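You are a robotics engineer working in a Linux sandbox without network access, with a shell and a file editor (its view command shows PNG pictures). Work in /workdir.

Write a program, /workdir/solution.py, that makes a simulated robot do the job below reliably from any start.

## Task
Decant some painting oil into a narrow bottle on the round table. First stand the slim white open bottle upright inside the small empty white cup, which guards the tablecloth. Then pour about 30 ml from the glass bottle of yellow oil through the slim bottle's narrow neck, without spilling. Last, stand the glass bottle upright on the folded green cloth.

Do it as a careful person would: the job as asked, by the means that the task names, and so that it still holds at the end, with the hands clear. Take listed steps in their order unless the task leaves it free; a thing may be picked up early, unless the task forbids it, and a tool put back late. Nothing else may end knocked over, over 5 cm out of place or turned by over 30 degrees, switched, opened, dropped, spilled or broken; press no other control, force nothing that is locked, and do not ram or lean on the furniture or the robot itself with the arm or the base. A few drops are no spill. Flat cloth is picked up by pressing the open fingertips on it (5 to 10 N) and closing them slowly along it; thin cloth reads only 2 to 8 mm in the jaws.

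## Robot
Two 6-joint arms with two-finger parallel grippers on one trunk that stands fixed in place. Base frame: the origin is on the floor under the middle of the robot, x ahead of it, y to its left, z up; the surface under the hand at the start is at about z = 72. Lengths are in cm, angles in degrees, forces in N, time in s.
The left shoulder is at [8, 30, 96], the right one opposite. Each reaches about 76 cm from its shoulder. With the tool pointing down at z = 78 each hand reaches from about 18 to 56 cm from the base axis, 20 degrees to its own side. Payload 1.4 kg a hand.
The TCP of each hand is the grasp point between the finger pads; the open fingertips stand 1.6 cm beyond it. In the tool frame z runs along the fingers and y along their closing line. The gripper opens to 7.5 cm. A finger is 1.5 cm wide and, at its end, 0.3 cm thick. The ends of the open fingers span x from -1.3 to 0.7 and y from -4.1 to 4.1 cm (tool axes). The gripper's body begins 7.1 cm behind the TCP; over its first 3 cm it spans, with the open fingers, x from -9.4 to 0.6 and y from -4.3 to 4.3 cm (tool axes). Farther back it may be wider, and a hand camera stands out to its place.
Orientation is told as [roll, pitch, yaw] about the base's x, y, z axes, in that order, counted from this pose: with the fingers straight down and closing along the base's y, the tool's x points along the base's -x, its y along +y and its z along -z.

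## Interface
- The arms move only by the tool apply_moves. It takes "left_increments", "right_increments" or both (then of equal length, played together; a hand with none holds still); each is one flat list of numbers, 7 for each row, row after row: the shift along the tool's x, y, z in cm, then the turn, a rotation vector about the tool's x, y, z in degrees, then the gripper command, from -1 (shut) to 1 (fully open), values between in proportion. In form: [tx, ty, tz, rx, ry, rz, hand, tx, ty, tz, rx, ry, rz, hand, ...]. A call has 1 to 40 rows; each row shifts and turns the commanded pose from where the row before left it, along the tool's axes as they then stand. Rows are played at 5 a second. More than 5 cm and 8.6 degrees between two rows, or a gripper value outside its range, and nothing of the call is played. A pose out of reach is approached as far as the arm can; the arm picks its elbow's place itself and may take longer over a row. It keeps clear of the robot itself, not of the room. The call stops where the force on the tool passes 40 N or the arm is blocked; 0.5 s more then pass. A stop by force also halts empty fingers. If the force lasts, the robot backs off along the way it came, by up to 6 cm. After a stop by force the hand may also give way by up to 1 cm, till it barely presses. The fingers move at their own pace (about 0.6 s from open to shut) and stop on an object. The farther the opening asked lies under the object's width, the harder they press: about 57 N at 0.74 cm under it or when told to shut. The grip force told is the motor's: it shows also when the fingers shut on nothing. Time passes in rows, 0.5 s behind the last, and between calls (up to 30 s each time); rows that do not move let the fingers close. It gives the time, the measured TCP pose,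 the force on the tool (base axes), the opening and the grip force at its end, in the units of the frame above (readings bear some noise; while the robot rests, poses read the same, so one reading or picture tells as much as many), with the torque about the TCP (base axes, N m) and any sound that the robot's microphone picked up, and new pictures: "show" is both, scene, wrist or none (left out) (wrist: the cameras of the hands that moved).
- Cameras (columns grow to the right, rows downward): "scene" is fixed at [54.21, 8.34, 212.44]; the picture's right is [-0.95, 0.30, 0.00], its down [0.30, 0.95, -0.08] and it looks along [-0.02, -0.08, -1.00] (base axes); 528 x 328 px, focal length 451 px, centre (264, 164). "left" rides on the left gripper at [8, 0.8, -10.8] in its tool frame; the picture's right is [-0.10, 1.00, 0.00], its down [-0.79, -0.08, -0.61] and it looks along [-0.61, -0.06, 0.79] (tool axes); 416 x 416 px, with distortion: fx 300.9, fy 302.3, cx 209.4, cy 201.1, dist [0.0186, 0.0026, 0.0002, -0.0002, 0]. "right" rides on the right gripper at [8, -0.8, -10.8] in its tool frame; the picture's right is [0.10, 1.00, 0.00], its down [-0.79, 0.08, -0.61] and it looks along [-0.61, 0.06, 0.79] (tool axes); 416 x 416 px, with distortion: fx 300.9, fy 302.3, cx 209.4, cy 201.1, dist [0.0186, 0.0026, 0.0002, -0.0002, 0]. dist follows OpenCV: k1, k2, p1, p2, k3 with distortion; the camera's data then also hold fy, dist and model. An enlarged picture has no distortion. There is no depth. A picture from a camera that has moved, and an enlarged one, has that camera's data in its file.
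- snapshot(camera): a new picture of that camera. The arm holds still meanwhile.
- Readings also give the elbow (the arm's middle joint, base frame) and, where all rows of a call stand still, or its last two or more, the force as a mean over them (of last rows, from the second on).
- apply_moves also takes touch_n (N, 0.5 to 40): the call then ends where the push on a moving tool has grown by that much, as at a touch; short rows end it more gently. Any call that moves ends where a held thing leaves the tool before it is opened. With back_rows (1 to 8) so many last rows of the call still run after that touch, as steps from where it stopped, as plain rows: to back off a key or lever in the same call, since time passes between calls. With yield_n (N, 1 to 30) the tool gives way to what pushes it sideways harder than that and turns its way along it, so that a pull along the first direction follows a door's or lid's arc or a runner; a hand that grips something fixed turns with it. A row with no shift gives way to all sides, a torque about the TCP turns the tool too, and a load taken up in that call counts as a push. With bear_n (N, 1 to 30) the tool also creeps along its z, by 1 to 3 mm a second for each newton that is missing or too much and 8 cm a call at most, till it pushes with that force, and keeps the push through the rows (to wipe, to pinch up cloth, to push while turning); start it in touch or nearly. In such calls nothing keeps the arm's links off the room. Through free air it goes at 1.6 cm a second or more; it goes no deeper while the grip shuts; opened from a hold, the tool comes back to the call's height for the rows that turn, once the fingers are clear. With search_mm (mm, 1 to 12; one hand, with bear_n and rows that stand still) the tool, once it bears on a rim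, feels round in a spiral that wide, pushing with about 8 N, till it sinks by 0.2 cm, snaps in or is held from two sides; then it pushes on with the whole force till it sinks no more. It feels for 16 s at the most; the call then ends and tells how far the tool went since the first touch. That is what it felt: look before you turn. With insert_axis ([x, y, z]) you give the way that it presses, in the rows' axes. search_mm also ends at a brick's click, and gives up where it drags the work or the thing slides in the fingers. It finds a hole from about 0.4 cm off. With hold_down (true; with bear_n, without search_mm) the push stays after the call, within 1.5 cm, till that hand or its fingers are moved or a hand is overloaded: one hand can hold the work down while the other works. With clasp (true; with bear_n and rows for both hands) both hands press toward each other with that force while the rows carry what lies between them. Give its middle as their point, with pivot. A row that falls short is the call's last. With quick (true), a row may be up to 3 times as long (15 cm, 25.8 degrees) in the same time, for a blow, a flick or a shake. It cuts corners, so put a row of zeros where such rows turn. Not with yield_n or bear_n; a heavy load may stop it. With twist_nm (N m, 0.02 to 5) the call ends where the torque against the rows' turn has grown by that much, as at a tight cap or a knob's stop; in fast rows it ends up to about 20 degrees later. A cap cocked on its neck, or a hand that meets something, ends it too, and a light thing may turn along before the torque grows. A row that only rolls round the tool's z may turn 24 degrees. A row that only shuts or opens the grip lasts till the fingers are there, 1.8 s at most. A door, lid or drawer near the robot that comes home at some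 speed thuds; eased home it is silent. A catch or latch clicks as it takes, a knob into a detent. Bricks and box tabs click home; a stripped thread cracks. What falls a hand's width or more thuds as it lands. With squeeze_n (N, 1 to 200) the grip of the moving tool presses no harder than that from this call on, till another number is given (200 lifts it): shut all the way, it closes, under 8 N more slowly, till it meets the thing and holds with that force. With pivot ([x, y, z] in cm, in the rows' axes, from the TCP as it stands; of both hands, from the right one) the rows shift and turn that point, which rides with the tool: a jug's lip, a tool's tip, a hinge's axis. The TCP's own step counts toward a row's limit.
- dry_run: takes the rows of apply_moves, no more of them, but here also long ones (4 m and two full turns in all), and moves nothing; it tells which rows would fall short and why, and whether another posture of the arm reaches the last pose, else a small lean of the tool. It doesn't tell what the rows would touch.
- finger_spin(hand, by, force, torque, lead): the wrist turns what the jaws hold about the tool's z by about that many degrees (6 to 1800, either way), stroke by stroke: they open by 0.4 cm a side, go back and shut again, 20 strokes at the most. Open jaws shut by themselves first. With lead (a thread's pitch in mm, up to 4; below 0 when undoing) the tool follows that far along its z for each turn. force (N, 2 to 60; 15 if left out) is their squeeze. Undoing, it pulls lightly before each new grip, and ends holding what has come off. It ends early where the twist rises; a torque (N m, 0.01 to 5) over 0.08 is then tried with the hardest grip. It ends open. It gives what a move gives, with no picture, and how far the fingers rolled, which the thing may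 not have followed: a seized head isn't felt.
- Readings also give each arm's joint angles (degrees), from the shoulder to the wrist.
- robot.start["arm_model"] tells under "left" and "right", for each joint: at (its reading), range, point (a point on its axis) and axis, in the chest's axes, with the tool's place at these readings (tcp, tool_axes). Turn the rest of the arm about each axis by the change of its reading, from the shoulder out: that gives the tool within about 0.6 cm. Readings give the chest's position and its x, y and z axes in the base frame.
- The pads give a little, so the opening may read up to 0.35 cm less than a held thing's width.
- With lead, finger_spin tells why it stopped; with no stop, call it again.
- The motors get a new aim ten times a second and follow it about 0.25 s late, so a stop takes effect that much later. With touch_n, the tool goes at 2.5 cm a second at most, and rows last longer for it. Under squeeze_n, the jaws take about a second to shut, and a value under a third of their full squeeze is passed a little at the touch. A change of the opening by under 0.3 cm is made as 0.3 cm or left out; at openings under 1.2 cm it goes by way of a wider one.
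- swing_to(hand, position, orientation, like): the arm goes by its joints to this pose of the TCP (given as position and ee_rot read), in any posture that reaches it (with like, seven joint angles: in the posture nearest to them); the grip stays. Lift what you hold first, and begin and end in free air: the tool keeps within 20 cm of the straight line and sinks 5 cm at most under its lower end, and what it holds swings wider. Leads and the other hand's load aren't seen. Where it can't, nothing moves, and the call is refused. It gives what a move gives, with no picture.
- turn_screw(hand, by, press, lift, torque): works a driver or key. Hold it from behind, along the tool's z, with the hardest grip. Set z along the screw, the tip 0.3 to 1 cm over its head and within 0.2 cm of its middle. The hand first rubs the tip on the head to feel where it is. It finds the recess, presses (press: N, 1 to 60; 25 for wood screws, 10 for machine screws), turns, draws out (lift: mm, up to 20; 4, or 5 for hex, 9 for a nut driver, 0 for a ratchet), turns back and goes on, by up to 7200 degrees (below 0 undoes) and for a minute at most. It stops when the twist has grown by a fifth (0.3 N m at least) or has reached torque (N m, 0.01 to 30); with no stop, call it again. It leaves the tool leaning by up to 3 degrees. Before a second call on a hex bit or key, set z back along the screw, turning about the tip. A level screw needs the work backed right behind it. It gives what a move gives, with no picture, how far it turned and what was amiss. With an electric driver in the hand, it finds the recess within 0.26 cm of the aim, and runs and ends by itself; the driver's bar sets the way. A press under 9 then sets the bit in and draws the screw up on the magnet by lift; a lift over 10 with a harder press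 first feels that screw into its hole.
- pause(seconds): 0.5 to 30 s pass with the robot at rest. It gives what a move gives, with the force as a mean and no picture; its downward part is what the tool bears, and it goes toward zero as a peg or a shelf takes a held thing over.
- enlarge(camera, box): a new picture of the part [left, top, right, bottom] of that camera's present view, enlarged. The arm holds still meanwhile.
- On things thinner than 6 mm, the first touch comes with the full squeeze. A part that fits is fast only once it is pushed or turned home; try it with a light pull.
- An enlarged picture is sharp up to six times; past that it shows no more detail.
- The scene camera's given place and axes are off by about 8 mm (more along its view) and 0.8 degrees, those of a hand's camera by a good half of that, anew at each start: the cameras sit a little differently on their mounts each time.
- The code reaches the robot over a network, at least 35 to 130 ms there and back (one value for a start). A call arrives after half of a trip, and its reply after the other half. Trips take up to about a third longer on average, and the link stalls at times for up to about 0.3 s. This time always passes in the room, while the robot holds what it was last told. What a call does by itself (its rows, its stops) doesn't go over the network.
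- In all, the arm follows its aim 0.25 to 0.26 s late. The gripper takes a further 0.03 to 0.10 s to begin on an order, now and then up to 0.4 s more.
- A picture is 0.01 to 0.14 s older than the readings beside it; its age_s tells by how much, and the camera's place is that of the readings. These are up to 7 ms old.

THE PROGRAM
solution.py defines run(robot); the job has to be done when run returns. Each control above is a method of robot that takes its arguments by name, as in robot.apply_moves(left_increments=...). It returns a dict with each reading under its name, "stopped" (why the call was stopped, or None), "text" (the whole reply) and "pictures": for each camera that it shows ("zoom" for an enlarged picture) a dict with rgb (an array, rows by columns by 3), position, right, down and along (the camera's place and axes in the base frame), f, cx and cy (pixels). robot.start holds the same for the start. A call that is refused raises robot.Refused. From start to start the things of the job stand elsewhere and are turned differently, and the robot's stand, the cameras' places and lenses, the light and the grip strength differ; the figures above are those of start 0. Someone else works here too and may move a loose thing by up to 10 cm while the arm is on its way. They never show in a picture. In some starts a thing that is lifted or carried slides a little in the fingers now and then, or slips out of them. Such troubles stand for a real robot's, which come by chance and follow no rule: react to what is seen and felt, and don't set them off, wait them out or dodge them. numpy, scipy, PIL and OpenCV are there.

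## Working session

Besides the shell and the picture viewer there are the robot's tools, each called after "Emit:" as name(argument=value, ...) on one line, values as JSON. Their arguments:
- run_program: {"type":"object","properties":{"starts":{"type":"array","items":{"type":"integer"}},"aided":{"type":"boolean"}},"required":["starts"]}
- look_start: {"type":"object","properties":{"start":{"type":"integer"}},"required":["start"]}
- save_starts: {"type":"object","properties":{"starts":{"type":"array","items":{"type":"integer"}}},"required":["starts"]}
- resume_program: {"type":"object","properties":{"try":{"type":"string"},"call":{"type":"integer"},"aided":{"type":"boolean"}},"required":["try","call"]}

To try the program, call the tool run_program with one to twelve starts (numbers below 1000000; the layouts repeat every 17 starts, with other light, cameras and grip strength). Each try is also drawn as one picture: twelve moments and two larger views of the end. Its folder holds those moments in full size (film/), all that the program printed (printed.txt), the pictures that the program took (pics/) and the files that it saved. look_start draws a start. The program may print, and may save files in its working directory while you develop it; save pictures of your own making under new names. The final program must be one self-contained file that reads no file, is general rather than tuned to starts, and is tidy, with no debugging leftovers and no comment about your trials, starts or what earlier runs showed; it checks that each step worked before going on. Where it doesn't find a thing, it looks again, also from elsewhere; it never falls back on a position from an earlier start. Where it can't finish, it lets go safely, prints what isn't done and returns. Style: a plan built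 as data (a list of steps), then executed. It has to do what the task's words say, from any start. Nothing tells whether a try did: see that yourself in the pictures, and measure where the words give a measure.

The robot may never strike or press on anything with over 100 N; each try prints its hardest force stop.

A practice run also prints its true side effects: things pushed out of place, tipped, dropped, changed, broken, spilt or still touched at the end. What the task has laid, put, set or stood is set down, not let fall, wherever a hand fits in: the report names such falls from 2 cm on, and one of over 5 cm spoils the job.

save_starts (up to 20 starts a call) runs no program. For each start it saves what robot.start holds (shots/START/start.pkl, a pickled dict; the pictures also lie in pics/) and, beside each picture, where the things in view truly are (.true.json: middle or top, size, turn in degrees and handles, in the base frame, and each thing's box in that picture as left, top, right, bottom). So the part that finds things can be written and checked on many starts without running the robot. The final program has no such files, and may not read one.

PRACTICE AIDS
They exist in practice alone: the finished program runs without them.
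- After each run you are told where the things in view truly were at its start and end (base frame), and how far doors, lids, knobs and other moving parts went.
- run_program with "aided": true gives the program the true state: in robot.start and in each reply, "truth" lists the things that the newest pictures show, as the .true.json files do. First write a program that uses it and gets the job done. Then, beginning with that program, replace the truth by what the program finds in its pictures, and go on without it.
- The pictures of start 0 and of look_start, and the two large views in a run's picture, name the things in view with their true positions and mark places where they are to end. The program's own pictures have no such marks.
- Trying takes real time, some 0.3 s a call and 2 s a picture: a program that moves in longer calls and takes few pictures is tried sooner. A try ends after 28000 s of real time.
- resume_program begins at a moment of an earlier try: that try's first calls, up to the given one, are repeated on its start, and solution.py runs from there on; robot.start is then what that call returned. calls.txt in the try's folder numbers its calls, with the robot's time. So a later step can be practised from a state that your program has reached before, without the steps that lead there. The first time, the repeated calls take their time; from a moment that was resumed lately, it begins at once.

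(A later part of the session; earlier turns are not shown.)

View /workdir/dev/m.png

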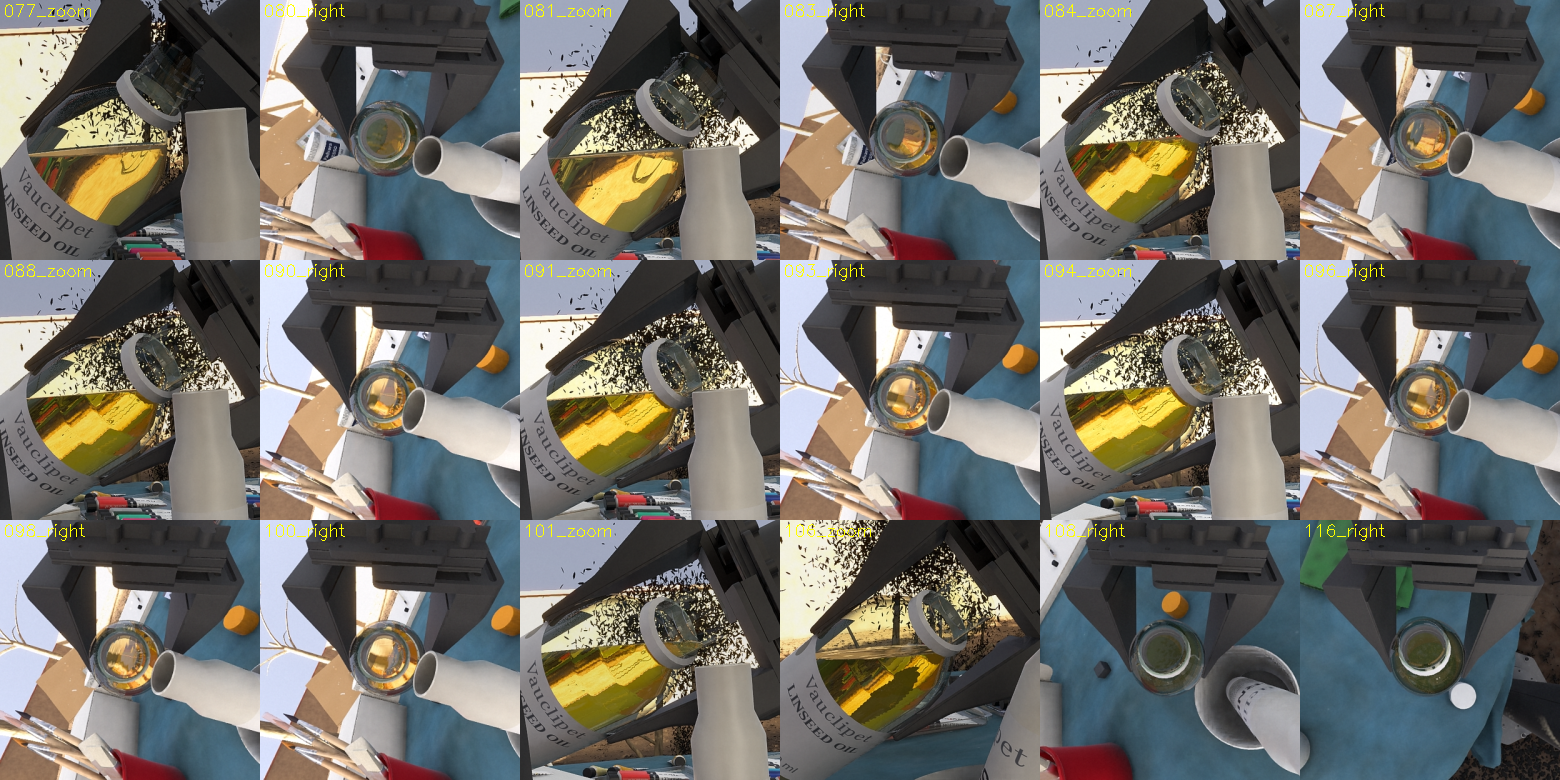

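```bash
cd /workdir; cmp solution.py dev/prog.py && echo same; wc -l solution.py dev/parts/*; ls runs | tail -15
```

```text
same
  1525 solution.py
   117 dev/parts/a_geometry.py
   185 dev/parts/b_things.py
   156 dev/parts/c_vision.py
   258 dev/parts/d_arm.py
   244 dev/parts/e_table.py
   225 dev/parts/f_pour.py
   340 dev/parts/g_job.py
  3050 total
047_start145
047_start163
047_start205
048_start216
048_start217
048_start218
048_start219
048_start220
048_start221
048_start222
048_start224
048_start226
048_start230
048_start231
048_start239
```

```bash
cd /workdir; cat dev/parts/d_arm.py
```

```text
# ---------------------------------------------------------------- the arms

OPEN, SHUT = 1.0, -1.0
CAMERA_SLANT = 37.7     # the hand camera looks this far across the fingers' direction


def hand_spheres(half_opening):
    """Rows of x, y, z and radius in the tool frame that cover the gripper and its camera."""
    finger = ((-0.3, 0.2, 1, 0.9), (-1.2, 0.6, -1.3, 1.4), (-0.8, 1.3, -4.5, 1.7), (-4, 1, -3.5, 1.6),
              (-8.2, 1.4, -6, 1.7), (-4.5, 1.4, -6, 1.7), (-0.8, 1.4, -6, 1.7))
    return np.array([(x, s * (half_opening + y), z, r) for x, y, z, r in finger for s in (1, -1)]
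                    + [(x, y, -8, 1.7) for x, y in product((-0.9, -4.5, -8), (-2.9, 0, 2.9))]
                    + [(-4.9, 0, -11, 3.1), (-4.9, 0, -14.5, 3.1), (1, 0, -12.5, 1), (4.5, 0, -12.5, 1),
                       (9.2, 0, -12.4, 2)])


class Link:
    """Passes calls on to the robot and keeps its newest readings."""

    def __init__(self, robot):
        self.robot, self.readings = robot, dict(robot.start)

    def call(self, control, **arguments):
        reply = getattr(self.robot, control)(**arguments)
        self.readings.update(reply)
        return reply


class Arm:
    """An arm with its hand camera. Its moves allow for the joints' give and friction."""

    LOW = np.array([-140, -88, 2, -88, -88, -118.0])
    HIGH = np.array([140, 118, 175, 88, 88, 118.0])
    STIFFNESS = np.array([80, 80, 80, 10, 10, 10.0])                # N m per radian
    FRICTION = np.array([0.17, 0.65, 0.42, 0.43, 0.23, 0.22])       # as the lag that it causes
    FRICTION_PER_KG = np.array([0.45, 1.6, 0.5, 1.7, 0.25, 0.1])
    BRACED = np.array([2.2, 2.2, 1.3, 2.2, 2.2, 2.2])               # from this sag on, a joint rests on its friction

    def __init__(self, link, side):
        self.link, self.side = link, side
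        model, chest = link.readings["arm_model"][side], link.readings["chest position"]
        points, last_axis = np.add(model["point"], chest), np.array(model["axis"][6])
        wrist = points[6] + last_axis * ((points[5] - points[6]) @ last_axis)
        links = np.array([points[3] - points[1], points[4] - points[3], wrist - points[4]])
        self.base = np.array([points[0, 0], points[0, 1], points[1, 2]])
        self.offset = apart(points[0], points[1])
        self.lengths = np.linalg.norm(links, axis=1)
        self.crook = 90 - elevation(links[1]) - model["at"][1] - model["at"][3]
        self.wrist = np.array(model["tool_axes"]) @ (wrist - chest - model["tcp"])
        self.bend = Pose()                  # from the tool as read to the tool as its camera finds it
        self.mount = Pose()                 # how far the camera sits off its given place
        self.trim = np.zeros((2, 6))        # learnt corrections for joints that turn back, and forth
        self.grip, self.held, self.grasp, self.mass, self.width = OPEN, None, None, 0.0, 0.0
        self.astray = False                 # the held thing was last not seen where it should be
        self.command, self.aim = self.reading, self.joints(self.reading)
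        picture = link.readings["pictures"][side]
        with suppress(Trouble):
            fingers = View(picture).locate(FINGERS, self.pose, self.pose.p, (0.8, 0.8, 0.8, 0.3), *box(1.6, 1.6, 0.2))
            self.mount = Pose((self.pose.p - fingers.place) @ self.pose.R)
        self.lens = self.mount @ (self.pose.inverse() @ np.array(picture["position"]))

    @property
    def reading(self):
        roll, pitch, yaw = self.link.readings[f"{self.side}_ee_rot"]
        return Pose(self.link.readings[f"{self.side}_position"], hand_axes(yaw, -pitch, roll))

    @property
    def opening(self):
        return self.link.readings[f"{self.side}_opening"]

    @property
    def pose(self):
        return self.reading @ self.bend

    @property
    def load(self):
        """The pose of what the hand holds."""
        return self.pose @ self.grasp

    @property
    def slid(self):
        """Whether the fingers have slid up to the held bottle's shoulder, or it has swung round in them."""
        if not self.held:
            return False
        high = self.grasp.inverse().p[2] > self.held.grip_height + 1.4
        return high or self.astray or self.opening < self.width - 0.16

    def chain(self, q):
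        """The places of the shoulder, the elbow and the two wrist joints, and the tool's pose as read."""
        out = heading(q[0])
        across = np.array([-out[1], out[0], 0.0])
        slopes = np.radians(np.cumsum(q[1:4]) + [0, self.crook, 0])[:, None]
        links = np.sin(slopes) * out + np.cos(slopes) * UP
        points = np.cumsum([self.base + self.offset * out, *(self.lengths[:, None] * links)], 0)
        x = np.cos(slopes[2]) * out - np.sin(slopes[2]) * UP
        R = np.stack([x, across, links[2]], 1) @ turn(-q[4] * X) @ turn(q[5] * UP)
        return points, Pose(points[3] - R @ self.wrist, R)

    def pose_at(self, q):
        return self.chain(q)[1] @ self.bend

    def joints(self, pose):
        """The joint angles for a pose; for one out of reach, the elbow's falls below its range."""
        pose = pose @ self.bend.inverse()
        wrist = pose @ self.wrist - self.base
        out = heading(bearing(wrist))
        x, y, z = np.array([out, [-out[1], out[0], 0.0], UP]) @ pose.R
        slope = math.degrees(math.atan2(x[2], z[2])) % 360
        upper, fore, hand = self.lengths
        far, high = wrist @ out - self.offset - hand * sin(slope), wrist[2] - hand * cos(slope)
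        stretch = (far ** 2 + high ** 2 - upper ** 2 - fore ** 2) / (2 * upper * fore)
        fold = math.degrees(math.acos(np.clip(stretch, -1, 1)))
        shoulder = math.degrees(math.atan2(far, high) - math.atan2(fore * sin(fold), upper + fore * cos(fold)))
        elbow = fold - self.crook if fold > 0 else -20
        return np.array([bearing(wrist), shoulder, elbow, slope - shoulder - elbow,
                         math.degrees(math.asin(np.clip(y[2], -1, 1))), math.degrees(math.atan2(y[0], y[1]))])

    def slack(self, q):
        """How far, as an angle, the joints are from their limits and the elbow from straight."""
        return min((q - self.LOW).min(), (self.HIGH - q).min(), 0.5 * (q[2] + self.crook - 12))

    def spheres(self, q):
        """Rows of x, y, z and radius that cover the arm and what it holds."""
        points, pose = self.chain(q)
        pose = pose @ self.bend
        hand = hand_spheres(self.opening / 2)
        limbs = [points[i] + (points[i + 1] - points[i]) * k / 4 for i in (0, 1) for k in range(1, 5)] + [points[3]]
        rows = [np.column_stack([pose @ hand[:, :3], hand[:, 3]]), [(*p, 4.0) for p in limbs]]
        if self.held:
            r, load = self.held.radius, pose @ self.grasp
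            rows.append([(*load.at(h), r) for h in np.linspace(r / 2, self.held.height - r, 7)])
        return np.vstack(rows)

    def aiming(self, eye, target, dip, aside=0.0):
        """The pose that puts the camera at eye, with the target dip degrees below its axis and aside of it."""
        way = target - eye
        swerve = math.degrees(math.asin(min(0.9, max(-0.9, sin(aside) / cos(elevation(way))))))
        slope = elevation([apart(target, eye) * cos(swerve), 0, way[2]])
        R = hand_axes(bearing(way) + swerve, slope + dip + 90 - CAMERA_SLANT)
        return Pose(eye - R @ self.lens, R)

    def holding(self, foot):
        """The nearest pose that has the held thing upright with its foot at this place."""
        pose = self.pose_at(self.aim)
        load = pose @ self.grasp
        return pose.turned(np.degrees(np.cross(load.R[:, 2], UP)), load.p).moved(foot - load.p)

    def view(self, frame=None):
        """A new picture from the hand's camera, or of a part of it enlarged."""
        if frame is None:
            picture = self.link.call("snapshot", camera=self.side)["pictures"][self.side]
        else:
            picture = self.link.call("enlarge", camera=self.side, box=frame)["pictures"]["zoom"]
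        return View(picture, self.pose @ self.mount @ self.reading.inverse())

    def level_by(self, upright):
        """Take the lean that the camera finds in an upright thing to be the hand's own."""
        self.bend = Pose(R=self.reading.R.T @ upright.R.T @ self.pose.R)

    def line(self, goal, stride=1.2, swing=3.0, learn=True):
        self.follow([self.joints(pose) for pose in self.pose_at(self.aim).path_to(goal, stride, swing)], learn)

    def follow(self, path, learn=True):
        """Pass through these joint angles, leading each joint by what sag and friction take from it."""
        if min(map(self.slack, path)) < min(-3, self.slack(self.aim) - 1):
            raise Trouble(f"the {self.side} hand's way is out of reach")
        for part in np.array_split(np.array(path), math.ceil(len(path) / 32)):
            last, way, commands = self.joints(self.pose), np.zeros(6), []
            for q in part:
                moving = np.abs(q - last) > 0.05
                way, last = np.where(moving, np.sign(q - last), way), np.where(moving, q, last)
                commands.append(self._lead(q, way))
            self.aim = part[-1]
            self._play(commands + [commands[-1], self._lead(self.aim)])
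        if learn:
            miss = np.clip(self.aim - self.joints(self.pose), -1, 1) * (way != 0)
            self.trim = np.clip(self.trim + miss * np.where([way < 0, way > 0], 0.6, 0.3), -2.5, 2.5)

    def back_off(self):
        """Leave what is between the fingers, upward and back as far as the arm can."""
        start = self.pose_at(self.aim)
        for back, up in ((3, 8), (6, 5), (10, 0), (0, 8), (3, 3), (5, 0)):
            goal = backed(start, back).moved(up * UP)
            if self.slack(self.joints(goal)) > 0:
                self.line(goal)
                return

    def close_on(self, thing, pose):
        self.grip = SHUT
        self._play([self.command] * 7, squeeze_n=thing.squeeze)
        if abs(self.opening - 2 * thing.radius) > 0.5:
            raise Trouble(f"the fingers missed the {thing.name}")
        self.held, self.mass, self.width, self.astray = thing, thing.mass, self.opening, False
        self.hold_at(pose)

    def hold_at(self, pose, square=True):
        """Note where the held thing is, its x axis turned toward the hand; square, it lies flat on the pads."""
        grasp = self.pose.inverse() @ pose
        axis = unit(grasp.R[:, 2] * [1, not square, 1])
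        toward = unit(axis * axis[2] - UP)
        self.grasp = Pose(grasp.at(10) - 10 * axis, np.stack([toward, np.cross(axis, toward), axis], 1))

    def lower(self, drop):
        """Go down by about drop, and on in small steps until the held thing rests on something."""
        start = self.pose_at(self.aim)
        self.line(start.moved((1.2 - drop) * UP), 0.8)
        for beyond in np.arange(-0.8, 4.5, 0.4):
            before = self.pose.p[2]
            self.line(start.moved(-(drop + beyond) * UP), 0.2, learn=False)
            height = self.pose.p[2]
            if height - self.pose_at(self.aim).p[2] > 0.7 and before - height < 0.15:
                self.mass = 0.0
                self.follow([self.joints(start.moved((height - start.p[2]) * UP))] * 3, learn=False)
                return
        raise Trouble(f"the {self.held.name} did not come to rest")

    def release(self):
        self.grip, self.held, self.mass = OPEN, None, 0.0
        self._play([self.command] * 5)

    def _sag(self, q):
        """The angles by which the joints give under the load."""
        if not self.mass:
            return np.zeros(6)
        centre = self.bend @ self.grasp.at(0.4 * self.held.height)
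        rise = [(self.chain(q + d)[1] @ centre - self.chain(q - d)[1] @ centre)[2] for d in np.eye(6) / 2]
        return np.degrees(9.81 * self.mass * np.degrees(rise) / 100 / self.STIFFNESS)

    def _lead(self, q, way=None):
        """The command that brings the joints to q, each turning back (-1) or forth (1). With no way it is
        one that just holds them there, friction helping the loaded ones, so the arm does not count as blocked."""
        friction, sag, trim = self.FRICTION + self.mass * self.FRICTION_PER_KG, self._sag(q), self.trim
        if way is None:
            way, trim = -np.clip(sag / self.BRACED, -1, 1), np.sort(trim, 0)
            if self.mass > SLIM.mass:
                trim[:, 1:3] = np.maximum(trim[:, 1:3], 0)
        q = q + sag + way * friction + ((1 - way) * trim[0] + (1 + way) * trim[1]) / 2
        return self.chain(np.clip(q, self.LOW + 0.3, self.HIGH - 0.3))[1]

    def _play(self, commands, **options):
        rows = []
        for command in commands:
            for pose in self.command.path_to(command, 4.8, 8.3):
                step, self.command = self.command.inverse() @ pose, pose
                rows.append([*step.p, *turn_vector(step.R), self.grip])
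        for first in range(0, len(rows), 40):
            increments = [float(value) for row in rows[first:first + 40] for value in row]
            reply = self.link.call("apply_moves", **{f"{self.side}_increments": increments}, show="none", **options)
            trouble = reply["stopped"] or ""
            if self.held and (self.opening < 0.7 * self.held.radius or "left the tool" in trouble):
                trouble, self.held, self.mass = f"the {self.held.name} slipped out", None, 0.0
            if trouble:
                self.aim = self.joints(self.pose)
                if reply["stopped"]:
                    self.command = self.chain(self.aim + 0.7 * self._sag(self.aim))[1]
                raise Trouble(trouble)
```

```bash
cd /workdir; cat dev/parts/f_pour.py
```

```text
# ---------------------------------------------------------------- pouring

BORE_HEIGHTS = np.arange(0.375, OIL_HEIGHT, 0.05)
BORE_RADII = np.interp(BORE_HEIGHTS, (8.55, 10.02, 11.87), (2.74, 2.47, 1.14))


def volume_below(tilt, level):
    """The oil in the tilted bottle when its surface lies level cm above the collar's middle."""
    depth = np.clip((level - (BORE_HEIGHTS - COLLAR_HEIGHT) * cos(tilt)) / sin(tilt) / BORE_RADII, -1, 1)
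    return 0.05 * np.sum(BORE_RADII ** 2 * (np.pi - np.arccos(depth) + depth * np.sqrt(1 - depth ** 2)))


def brim(tilt):
    """The level at which oil reaches the lip."""
    return (OIL_HEIGHT - COLLAR_HEIGHT) * cos(tilt) - BORE_RADII[-1] * sin(tilt)


def tilt_for(volume, head):
    """The tilt at which this much oil stands head cm above the lip."""
    tilts = np.arange(110, 30, -2.0)
    return float(np.interp(volume, [volume_below(t, brim(t) + head) for t in tilts], tilts))


def lip_of(bottle):
    axis = bottle.R[:, 2]
    return bottle.at(OIL_HEIGHT) + 1.2 * unit(axis * axis[2] - UP)


def slant_of(arm):
    """The angle from the fingers, backward, to the held bottle's axis; positive toward the camera."""
    x, _, z = arm.grasp.R[:, 2]
    return math.degrees(math.atan2(x, -z))


def holds_to_pour(arm):
    return not arm.slid and 30 < slant_of(arm) < 66


class Pour:
    """The oil bottle over the slim one. The pouring hand's camera keeps the lip over the mouth;
    the other hand's camera reads the oil's level on the bottle's shoulder."""

    GAP, SHORT = 1.35, 0.15                 # the lip's place: above the mouth, and short of its middle
    DROOP, HOVER = 0.7, 2.6                 # the loaded hand lies lower than it reads; it arrives this high
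    REACH = 70.0                            # the farthest that the mouth should be from the shoulder
    STILL, TRICKLE, STREAM = -0.15, 0.3, 0.95       # heights of the oil above the lip

    def __init__(self, table, arm, watcher):
        self.table, self.arm, self.watcher, self.grasp = table, arm, watcher, arm.grasp
        height = table.origins[OIL][2] + CUP_FLOOR + SLIM_HEIGHT + self.DROOP
        self.mouth = np.array([*table.places[SLIM][:2], height])
        self.course, self.twist, self.first_tilt = table.choose(arm, self._stances(), "pour", spare=(SLIM,))
        self.tilt, self.rise = self.first_tilt, self.HOVER
        self.overview = self.collar_offset = self.full = None
        self.poured = 0.0

    def _stances(self):
        for course, twist, first in product(range(110, 200, 5), range(-5, 36, 5), (52, 58, 64)):
            poses = [self._hand_pose(course, twist, *stage) for stage in ((first, self.HOVER), (70, 2), (90, 0))]
            yield abs(twist - 5) / 80 + abs(course - 150) / 150 + (first - 52) / 40, poses, (course, twist, first)

    def _hand_pose(self, course, twist, tilt, rise):
        """The bottle's top points toward the heading course, the hand beside it and raised by twist."""
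        bottle = Pose(R=turn(course * UP) @ turn(tilt * Y) @ turn((90 + twist) * UP))
        lip = self.mouth + (self.GAP + rise) * UP - self.SHORT * heading(course)
        return bottle.moved(lip - lip_of(bottle)) @ self.grasp.inverse()

    def post_watcher(self):
        """Set the other hand's camera a little below the oil's surface, looking at the bottle's shoulder."""
        def options():
            target = self.table.places[SLIM] + (SLIM_HEIGHT - 0.3) * UP - 2.5 * heading(self.course)
            pouring = self.arm.spheres(self.arm.joints(self._hand_pose(self.course, self.twist, 80, 0)))
            for angle, distance in product(range(25, 71, 5), (27, 29, 31, 34)):
                pose = self.watcher.aiming(target + distance * heading(self.course - angle), target, -5)
                body = self.watcher.spheres(self.watcher.joints(pose))
                gap = (cdist(body[:, :3], pouring[:, :3]) - body[:, 3:] - pouring[:, 3]).min()
                yield abs(angle - 50) / 40 + abs(distance - 29) / 20 + max(0, 7 - gap) / 2, [pose], pose

        self.table.travel(self.watcher, self.table.choose(self.watcher, options(), "watch"))

    def approach(self):
        """Bring the lip over the mouth; if that is out of the picture, a little lower and farther on."""
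        self.overview = self.watcher.view()
        self.table.travel(self.arm, self._hand_pose(self.course, self.twist, self.tilt, self.rise))
        try:
            self.aim(2.4)
        except Trouble:
            if not holds_to_pour(self.arm):
                raise
            self.mouth = self.mouth + 0.8 * heading(self.course)
            self.tip(self.tilt, self.HOVER / 2)
            self.aim(3.0)

    def tip(self, tilt, rise=0.0, swing=1.5):
        """Turn the bottle about its lip, which ends rise cm above its pouring place."""
        n = int(max(abs(tilt - self.tilt) / swing, abs(rise - self.rise) / 0.5)) + 1
        steps = np.linspace((self.tilt, self.rise), (tilt, rise), n + 1)[1:]
        self.arm.follow([self.arm.joints(self._hand_pose(self.course, self.twist, *step)) for step in steps])
        self.tilt, self.rise = tilt, rise

    def aim(self, half=0.6):
        """Find collar and mouth anew; returns how far, sideways, the lip is from its place."""
        view = self.arm.view()
        track_collar(self.arm, view)
        if not holds_to_pour(self.arm):
            raise Trouble("the oil bottle has slid in the fingers")
        self.grasp = self.arm.grasp
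        expected = Pose(self.mouth - SLIM_HEIGHT * UP)
        found = view.locate(MOUTH if half > 1 else KNOWN_MOUTH, expected, self.mouth, (half, half, half, 3),
                            *box(half, half, max(0.15, half / 14)))
        self.mouth = found.seen.at(SLIM_HEIGHT)
        return apart(lip_of(self.arm.load), self.mouth - self.SHORT * heading(self.course))

    def gauge(self):
        """The volume of the oil in the bottle."""
        half, offset = 0.8, self.collar_offset
        if offset is None:
            half, offset = 2.0, self.table.places[SLIM] + SLIM_HEIGHT * UP - self.mouth
        view = self.watcher.view(self.overview.frame(self.arm.load.at(10.5) + offset, 5.5))
        expected, self.collar_offset = self.arm.load.moved(offset), None
        bottle = view.locate(BAND, expected, expected.at(COLLAR_HEIGHT), (0.3, 0.3, 0.5, 2),
                             (view.axes[0], half, 0.06), (view.axes[1], half, 0.06)).seen
        self.collar_offset = bottle.at(COLLAR_HEIGHT) - self.arm.load.at(COLLAR_HEIGHT)
        return volume_below(self.arm.load.tilt, oil_level(view, bottle))

    def measure(self):
        """Tilt on and come down until the oil stands just below the lip; returns its volume as read on the way."""
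        volumes = []
        for _ in range(16):
            volumes.append(self.gauge())
            ahead = tilt_for(max(volumes[-2:]), self.STILL) - self.tilt
            if ahead < 0.6 and self.rise == 0 and len(volumes) > 2 and np.std(volumes[-3:]) < 3:
                return float(np.median(volumes[-4:]))
            step = min(ahead, 5, max(ahead / 2, 1.5))
            self.tip(self.tilt + step, min(self.rise, 0.15 * max(0.0, ahead - step - 2)))
            self.aim(1.0)
        raise Trouble("the oil's level makes no sense")

    def centre(self):
        for _ in range(6):
            if self.aim(1.0) < 0.25:
                return
            self.tip(self.tilt)
        raise Trouble("the lip does not come over the mouth")

    def stream(self, amount):
        """Tilt on slowly until this much has left the bottle, or the lip is off its place."""
        left, flow = self.full - self.poured, 0.0
        for _ in range(45):
            pace = 0.0 if self.poured + 2.5 * flow > amount else 0.6 if self.poured > 3 else 1.0
            onward = max(self.tilt + pace, min(self.tilt + 2.5, tilt_for(left, self.TRICKLE)))
            self.tip(min(onward, tilt_for(left, self.STREAM)))
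            if self.aim() > 0.65:
                return
            gone = float(np.clip(left - self.gauge(), -3, 7))
            left, flow, self.poured = left - gone, (flow + gone) / 2, self.poured + gone
            if self.poured + flow / 2 > amount:
                return

    def run(self, dose):
        """Let a thin stream run, tilt back to measure at rest, and top up if need be."""
        self.full = self.measure()
        for _ in range(6):
            self.centre()
            try:
                self.stream(dose)
            except Trouble as trouble:
                print(f"pouring is broken off: {trouble}")
                if not self.arm.held:
                    raise
            self.tip(max(self.first_tilt, tilt_for(self.full - self.poured, self.STILL) - 6), swing=2.5)
            self.table.link.call("pause", seconds=1.5)
            self.poured = self.full - self.measure()
            if self.poured > dose - 3.5:
                return
        raise Trouble("the oil does not run")

    def withdraw(self):
        self.tip(min(self.tilt, self.first_tilt), self.HOVER + 1, swing=2.5)


def track_collar(arm, view):
    """Follow the oil bottle by its collar, as it slides along its axis and turns about the fingers' pads."""
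    load = arm.load
    x, y, z = load.R.T
    for width, enough in ((0.2, 1.5 * COLLAR.enough), (0.8, COLLAR.enough)):
        feet = grid(load.p, (x, 2, 0.1), (y, width, 0.1), (z, 2.6, 0.2))
        scores = view.match(COLLAR, feet, load.R)
        if scores.max() > enough:
            break
    arm.astray = scores.max() <= enough
    if arm.astray:
        raise Trouble("the oil bottle's collar is not clear to see")
    seen = view.fit(COLLAR.shape, Pose(feet[scores.argmax()], load.R), arm.pose.p, (0.2, 0.2, 0.2, 0.1), 0.12).seen
    slide = seen.p - load.p
    if np.linalg.norm(slide) > 0.1:
        angle = np.degrees(slide @ x / (COLLAR_HEIGHT - OIL.grip_height))
        arm.hold_at(seen.turned(angle * y, seen.at(COLLAR_HEIGHT)))


def oil_level(view, bottle):
    """The height over the collar's middle of the sharp line on the shoulder that has amber below it."""
    axis = bottle.R[:, 2]
    side, up = unit(np.cross(UP, axis)), unit(UP - axis * axis[2])
    side *= np.sign(side @ (view.eye - bottle.p))
    shoulder = (BORE_HEIGHTS > 7.8) & (BORE_HEIGHTS < 11.5)
    h, r, levels = BORE_HEIGHTS[shoulder], BORE_RADII[shoulder], np.arange(-4.8, 1.0, 0.01)
    high = (levels[:, None] - (h - COLLAR_HEIGHT) * axis[2]) / up[2]
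    wide = np.sqrt(np.maximum(r ** 2 - high ** 2, 0))
    line = bottle.p + h[:, None] * axis + high[..., None] * up + wide[..., None] * side
    lines = line + np.linspace(-0.04, 0.04, 5)[:, None, None, None] * (h - h.mean())[:, None] * UP
    warm, red = (np.nan_to_num(view.sample(view.maps[colour], lines)) for colour in ("warm", "red"))

    def fall(strip, rows):
        return (np.roll(strip, rows, 1) - np.roll(strip, -rows, 1)) * (wide > 0.3)

    amber, edge = ramp(warm, 0, 0.14), np.tanh((fall(red, 5) / 0.06) ** 2)
    sharp = np.tanh(2 * fall(amber, 5)) + 1.5 * edge * (1 - np.roll(edge, 12, 1))
    oil_below = fall(ndimage.uniform_filter1d(amber, 70, 1), 35)
    scores = (sharp.mean(-1) * np.maximum(oil_below.mean(-1), 0)).max(0)
    if scores.max() < 0.2:
        raise Trouble("the oil's surface is not to be seen")
    return levels[scores.argmax()]
```

```bash
cd /workdir; cat dev/parts/g_job.py
```

```text
# ---------------------------------------------------------------- the job

def front_grasps(arm, point):
    """Fingers pointing away from the shoulder and slanting down, the camera below them."""
    for swerve, pitch in product(range(-40, 41, 10), range(45, 81, 5)):
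        R = hand_axes(bearing(point - arm.base) + swerve, pitch)
        yield abs(swerve) / 100 + (pitch - 45) / 80, Pose(point, R)


def side_grasps(arm, point):
    """Fingers pointing to the robot's left and slanting down, the camera over the bottle's mouth."""
    for yaw, slant in product(range(50, 141, 2), (42, 36, 48)):
        yield abs(slant - 42) / 20 + abs(yaw - 90) / 200, Pose(point, hand_axes(yaw + 180, slant - 90))


def spots_around(place, radius):
    """Pairs of a penalty and a place to set something down."""
    return [(0.0, place)] + [(0.3, place + radius * heading(angle)) for angle in range(0, 360, 60)]


def track_slim(arm, view):
    """Follow the upright slim bottle as it turns and slides in the fingers, by its flanks and its top."""
    flanks = view.fit(SLIM_FLANKS, arm.load, arm.pose.p, (0.3, 0.3, 0.1, 6), 0.7)
    bottle = flanks.seen if flanks.quality > 0.6 else arm.load
    feet = grid(bottle.at(-1.5), (bottle.R[:, 2], 2.5, 0.1))
    scores = view.match(TIP, feet, bottle.R)
    if scores.max() > TIP.enough:
        bottle = Pose(feet[scores.argmax()], bottle.R)
    if np.linalg.norm(bottle.p - arm.load.p) > 0.45:
        arm.hold_at(bottle)


def track_oil(arm, view):
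    """Find the oil bottle that hangs over the table, at whatever slant it has come to in the fingers."""
    def best_match(angles):
        pose = arm.load.turned(arm.load.R[:, :2] @ angles, arm.pose.p)
        x, y, z = pose.R.T
        feet = grid(pose.at(-1.0), (x, 1.5, 0.25), (y, 0.75, 0.25), (z, 2.4, 0.4))
        scores = view.match(OIL, feet, pose.R)
        return scores.max(), Pose(feet[scores.argmax()], pose.R)

    if not arm.slid:
        with suppress(Trouble):
            track_collar(arm, view)
    if arm.slid:
        matches = sorted(map(best_match, product(range(-24, 25, 8), range(-45, 46, 9))), key=lambda match: -match[0])
        fits = [view.fit(OIL.shape, pose, pose.at(COLLAR_HEIGHT), (0.3, 0.3, 0.3, 6), 0.3) for _, pose in matches[:4]]
        best = max(fits, key=lambda fit: fit.quality)
        if best.quality > 0.55:
            arm.hold_at(best.seen, square=abs(best.seen.R[:, 2] @ arm.pose.R[:, 1]) < sin(8))


def straighten(arm):
    """Turn the hand until the bottle in it is seen to be upright."""
    foot = arm.load.p
    for _ in range(3):
        (track_slim if arm.held is SLIM else track_oil)(arm, arm.view())
        if arm.load.tilt < 5:
            return
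        arm.line(arm.holding(foot), 0.8, 2.0)


class Job(Table):
    """The steps of the job, and what has been done of it."""

    DIPPED = 1.8        # with the slim bottle this high over the cup's floor, the hand's camera sees the rim

    def __init__(self, robot):
        super().__init__(robot)
        self.origins = {}                       # where each bottle stood, as the hand that took it has it
        self.stood, self.poured = set(), 0.0
        self.attempts = {SLIM: [], OIL: []}     # grasps that came to nothing
        self.upset = self.clear = False
        self.leeway = 3.5                       # how far the cup may still be shifted

    def pick(self, arm, thing, grasps, lift, guises):
        """Close in on a thing with a look at each stage, grip it and lift it. The guises tell
        how it looks from just before the fingers and from between them."""
        def options(reluctance):
            for penalty, pose in grasps(arm, self.places[thing] + thing.grip_height * UP):
                penalty += reluctance * pose.angle_to(arm.pose)
                penalty += 0.4 * sum(pose.angle_to(other) < 15 for other in failed)
                penalty += self.hidden(arm, backed(pose, 2) @ arm.lens, pose.p, 3.0, (thing,)) / 2
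                yield penalty, [backed(pose, 10), backed(pose, 5), pose, pose.moved(lift * UP)], pose

        def choose(reluctance):
            return self.choose(arm, options(reluctance), f"take the {thing.name}", spare=(thing,))

        self.inspect(arm, thing)
        failed = list(self.attempts[thing])
        grasp = choose(0)
        self.attempts[thing].append(grasp)
        for _ in range(4):
            self.travel(arm, backed(grasp, 10))
            arm.level_by(self.sight(arm, thing, 3.0, 1.5, 2.5).seen)
            grasp = choose(1 / 30)
            if grasp.angle_to(arm.pose) < 10 and np.linalg.norm(backed(grasp, 10).p - arm.pose.p) < 3:
                break
        else:
            raise Trouble(f"the hand does not line up with the {thing.name}")
        grasp = grasp.moved(-self.places[thing])
        searches = (1.5, 0.25, 1.0), (1.0, 2.0 if thing is SLIM else 0.2, 0.3)
        for distance, search, guise in zip((5, 0), searches, guises):
            arm.line(backed(grasp, distance).moved(self.places[thing]))
            arm.level_by(self.sight(arm, thing, *search, guise).seen)
        arm.line(grasp.moved(self.places[thing]))
        arm.close_on(thing, Pose(self.places[thing]))
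        self.attempts[thing].clear()
        self.origins[thing] = self.places.pop(thing)
        arm.line(arm.pose_at(arm.aim).moved(lift * UP), stride=0.8)

    def carry_to(self, arm, spots, height, spare=()):
        """Bring the held thing upright to height above one of the spots (penalty, foot), turned as suits the arm."""
        def options():
            for (penalty, foot), yaw in product(spots, range(0, 360, 4)):
                pose = Pose(foot, turn(yaw * UP)) @ arm.grasp.inverse()
                crosswise = abs(bearing(pose.R[:, 2]) - bearing(foot - arm.base))
                swing = np.abs(arm.joints(pose) - arm.aim).max()
                stages = [pose.moved(height * UP), pose.moved(3 * UP)]
                yield penalty + crosswise / 100 + max(0, swing - 90) / 30, stages, pose

        pose = self.choose(arm, options(), f"set the {arm.held.name} down", spare)
        self.travel(arm, pose.moved(height * UP))

    def let_go(self, arm):
        self.shifted(arm.held, arm.load.p)
        arm.release()
        arm.back_off()

    def put_back(self, arm):
        origin = self.origins[arm.held]
        if arm.held is OIL and slant_of(arm) < -20:
            self.carry_to(arm, list(self.free_spots(origin + 13 * heading(bearing(arm.base - origin)))), 6)
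        else:
            self.carry_to(arm, [(0.0, origin), *self.free_spots(origin)], 6)
            straighten(arm)
        arm.lower(arm.load.p[2] - origin[2] - 2.2 * arm.slid)
        self.let_go(arm)

    def poor_holds(self):
        return [arm for arm in self.arms if arm.slid or arm.held is OIL and not holds_to_pour(arm)]

    def change_hold(self):
        self.put_back(self.poor_holds()[0])

    def pick_slim(self):
        self.pick(self.left, SLIM, front_grasps, 11.0, (SLIM, SHADED))
        track_slim(self.left, self.left.view())

    def in_cup(self, height):
        return self.places[CUP] + (CUP_FLOOR + height) * UP

    def lower_slim(self):
        arm = self.left
        self.inspect(arm, CUP, 28, 38, 10)
        self.note(CUP, np.array([*self.places[CUP][:2], self.origins[SLIM][2]]))
        self.carry_to(arm, [(0, self.in_cup(0))], 9.5, spare=(CUP,))
        track_slim(arm, arm.view())
        if arm.slid:
            raise Trouble("the slim bottle has slid in the fingers")
        for height in (8.5, self.DIPPED):
            arm.line(arm.holding(self.in_cup(height)), 0.6)
        self.centre_in_cup(arm)
        self.draw_cup_nearer(arm)
        arm.lower(arm.load.p[2] - self.in_cup(0)[2])
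        self.nested = True
        self.let_go(arm)

    def centre_in_cup(self, arm):
        for allowance in (0.4, 0.45, 0.5, 0.6, 0.7, 0.8):
            view = arm.view()
            track_slim(arm, view)
            cup = view.locate(RIM, Pose(self.places[CUP]), arm.pose.p, (1, 1, 0.6, 0.5), *box(2, 1.2, 0.2))
            self.note(CUP, cup.place)
            if apart(cup.place, arm.load.p) < allowance and arm.load.tilt < 8 * allowance:
                return
            arm.line(arm.holding(self.in_cup(self.DIPPED)), 0.4)
        raise Trouble("the slim bottle does not line up with the cup")

    def draw_cup_nearer(self, arm):
        """If the cup stands too far off to pour into, slide it a little with the slim bottle's foot."""
        cup, way = self.places[CUP], heading(bearing(self.right.base - self.places[CUP]))
        length = min(apart(cup, self.right.base) - Pour.REACH, self.leeway)
        crowded = OIL in self.places and apart(cup + length * way, self.places[OIL]) < CUP.radius + OIL.radius + 3
        if length > 0.8 and not crowded:
            self.leeway -= length
            for shift, height in ((0, 1.1), (length + CUP_PLAY, 1.1), (length, self.DIPPED)):
                arm.line(arm.holding(self.in_cup(height) + shift * way), 0.3)
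            self.shifted(CUP, cup + length * way)
            self.centre_in_cup(arm)

    def check_slim(self, arm):
        """See that the slim bottle stands upright in the cup."""
        view = arm.view()
        cup = self.sight(arm, CUP, 4, view=view)
        expected = Pose(cup.seen.at(CUP_FLOOR), cup.seen.R)
        bottle = view.locate(NECK, expected, expected.p, (0.7, 0.7, 0.2, 2), *box(1.5, 0, 0.3)).seen
        self.places[SLIM] = cup.place + (bottle.p - cup.seen.p) @ cup.seen.R
        if (cup.seen.inverse() @ bottle).tilt > 7:
            raise Trouble("the slim bottle leans in the cup")

    def confirm_slim(self):
        for distance, rise in ((29, 28), (33, 40), (33, 18)):
            self.take_viewpoint(self.left, self.places[CUP] + 8 * UP, distance, rise, 5, subject=(CUP, SLIM))
            try:
                self.check_slim(self.left)
            except Trouble as trouble:
                print(f"looking again: {trouble}")
                continue
            self.stood.add(SLIM)
            return
        if CUP not in self.unsure:
            self.nested = False
            self.unsure.add(SLIM)
        raise Trouble("the slim bottle is not seen to stand in the cup")

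    def pick_oil(self):
        """Take the oil bottle from the side; if it stands too far off for that, from the front, to bring it nearer."""
        self.park(self.left)
        try:
            self.pick(self.right, OIL, side_grasps, 7.0, (OIL, OIL))
        except OutOfReach:
            self.pick(self.right, OIL, front_grasps, 7.0, (LABELLED, LABELLED))
        if not self.poor_holds():
            track_collar(self.right, self.right.view())

    def pour(self):
        self.park(self.left)
        self.watch()
        for _ in range(2):
            pour = Pour(self, self.right, self.left)
            pour.post_watcher()
            self.left.level_by(self.sight(self.left, CUP, 4).seen)
        pour = Pour(self, self.right, self.left)
        pour.approach()
        try:
            pour.run(DOSE - self.poured)
        finally:
            self.poured += pour.poured
            if self.right.held:
                pour.withdraw()

    def check_cloth(self):
        """See, past the hand, that no green has turned to bare tablecloth around the cloth, nor the reverse."""
        points = grid(self.places[CLOTH] - self.offset, (X, 18, 1), (Y, 18, 1))
        then, now = (view.sample(view.maps["green"], points) for view in (self.views[CLOTH], self.scene()))
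        if np.sum(then * now < -0.6) > 25:
            self.unsure.add(CLOTH)
            raise Trouble("the green cloth has been moved")

    def stand_oil(self):
        arm = self.right
        self.go_by(np.median([*self.misses.values()] or [self.offset], 0))
        self.watch()
        top = self.places[CLOTH] + CLOTH.height * UP
        self.carry_to(arm, spots_around(top + 0.7 * heading(bearing(self.CENTRE - top)), 2.0), 7)
        self.check_cloth()
        straighten(arm)
        arm.lower(arm.load.p[2] - self.origins[OIL][2] - CLOTH.height)
        self.check_cloth()
        self.let_go(arm)
        if self.sight(arm, OIL, 2, 2).seen.tilt > 12:
            raise Trouble("the oil bottle does not stand upright")
        self.stood.add(OIL)

    def clear_hands(self):
        for arm in self.arms:
            if not arm.held:
                self.park(arm)
        self.clear = True

    def regroup(self):
        """After a setback: free the fingers, lift what is held and clear the view."""
        if OIL not in self.stood:
            self.stood.discard(SLIM)
        for arm in self.arms:
            arm.trim[:] = 0
            if not arm.held and arm.grip == SHUT:
                arm.release()
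            if arm.held:
                clearance = self.origins[arm.held][2] + 9.5 - arm.load.p[2]
                if clearance > 0:
                    arm.line(arm.pose_at(arm.aim).moved(clearance * UP), 0.8)
                self.carry_to(arm, spots_around(arm.base * [0, 0.7, 0] + [37, 0, TABLE], 4.0), 12)
            else:
                if arm.pose.p[2] < TABLE + 16:
                    arm.back_off()
                self.park(arm)
        self.upset = False

    def give_up(self):
        for arm in self.arms:
            for act in (self.put_back,) * bool(arm.held) + (self.park,):
                try:
                    act(arm)
                except (Trouble, self.link.robot.Refused) as trouble:
                    print(f"the {arm.side} hand stays where it is: {trouble}")
                    break


class Step(NamedTuple):
    name: str
    act: Callable
    done: Callable


PLAN = [
    Step("free the hands after a setback", Job.regroup, lambda job: not job.upset),
    Step("find the things", Job.survey, lambda job: not job.missing()),
    Step("set a bottle down to take it anew", Job.change_hold, lambda job: not job.poor_holds()),
    Step("pick up the slim bottle", Job.pick_slim, lambda job: job.left.held is SLIM or job.nested),
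    Step("stand the slim bottle in the cup", Job.lower_slim, lambda job: job.nested),
    Step("see that it stands upright", Job.confirm_slim, lambda job: SLIM in job.stood),
    Step("pick up the oil bottle", Job.pick_oil, lambda job: job.right.held is OIL or OIL in job.stood),
    Step("pour 30 ml into the slim bottle", Job.pour, lambda job: job.poured > DOSE - 4),
    Step("stand the oil bottle on the cloth", Job.stand_oil, lambda job: OIL in job.stood),
    Step("take the hands clear", Job.clear_hands, lambda job: job.clear),
]


def run(robot):
    """Work at the first step of the plan that is not done, until all are or one keeps failing."""
    job, tries, setbacks = Job(robot), Counter(), Counter()
    while open_steps := [step for step in PLAN if not step.done(job)]:
        step = open_steps[0]
        tries[step] += 1
        if setbacks[step] >= 5 or tries[step] > 15:
            job.give_up()
            print("not done:", "; ".join(step.name for step in open_steps))
            return
        print(step.name)
        try:
            step.act(job)
        except (Trouble, robot.Refused) as trouble:
            print(f"setback: {trouble}")
            setbacks[step] += 1
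            job.upset = True
    print(f"done, with about {job.poured:.0f} ml poured")
```

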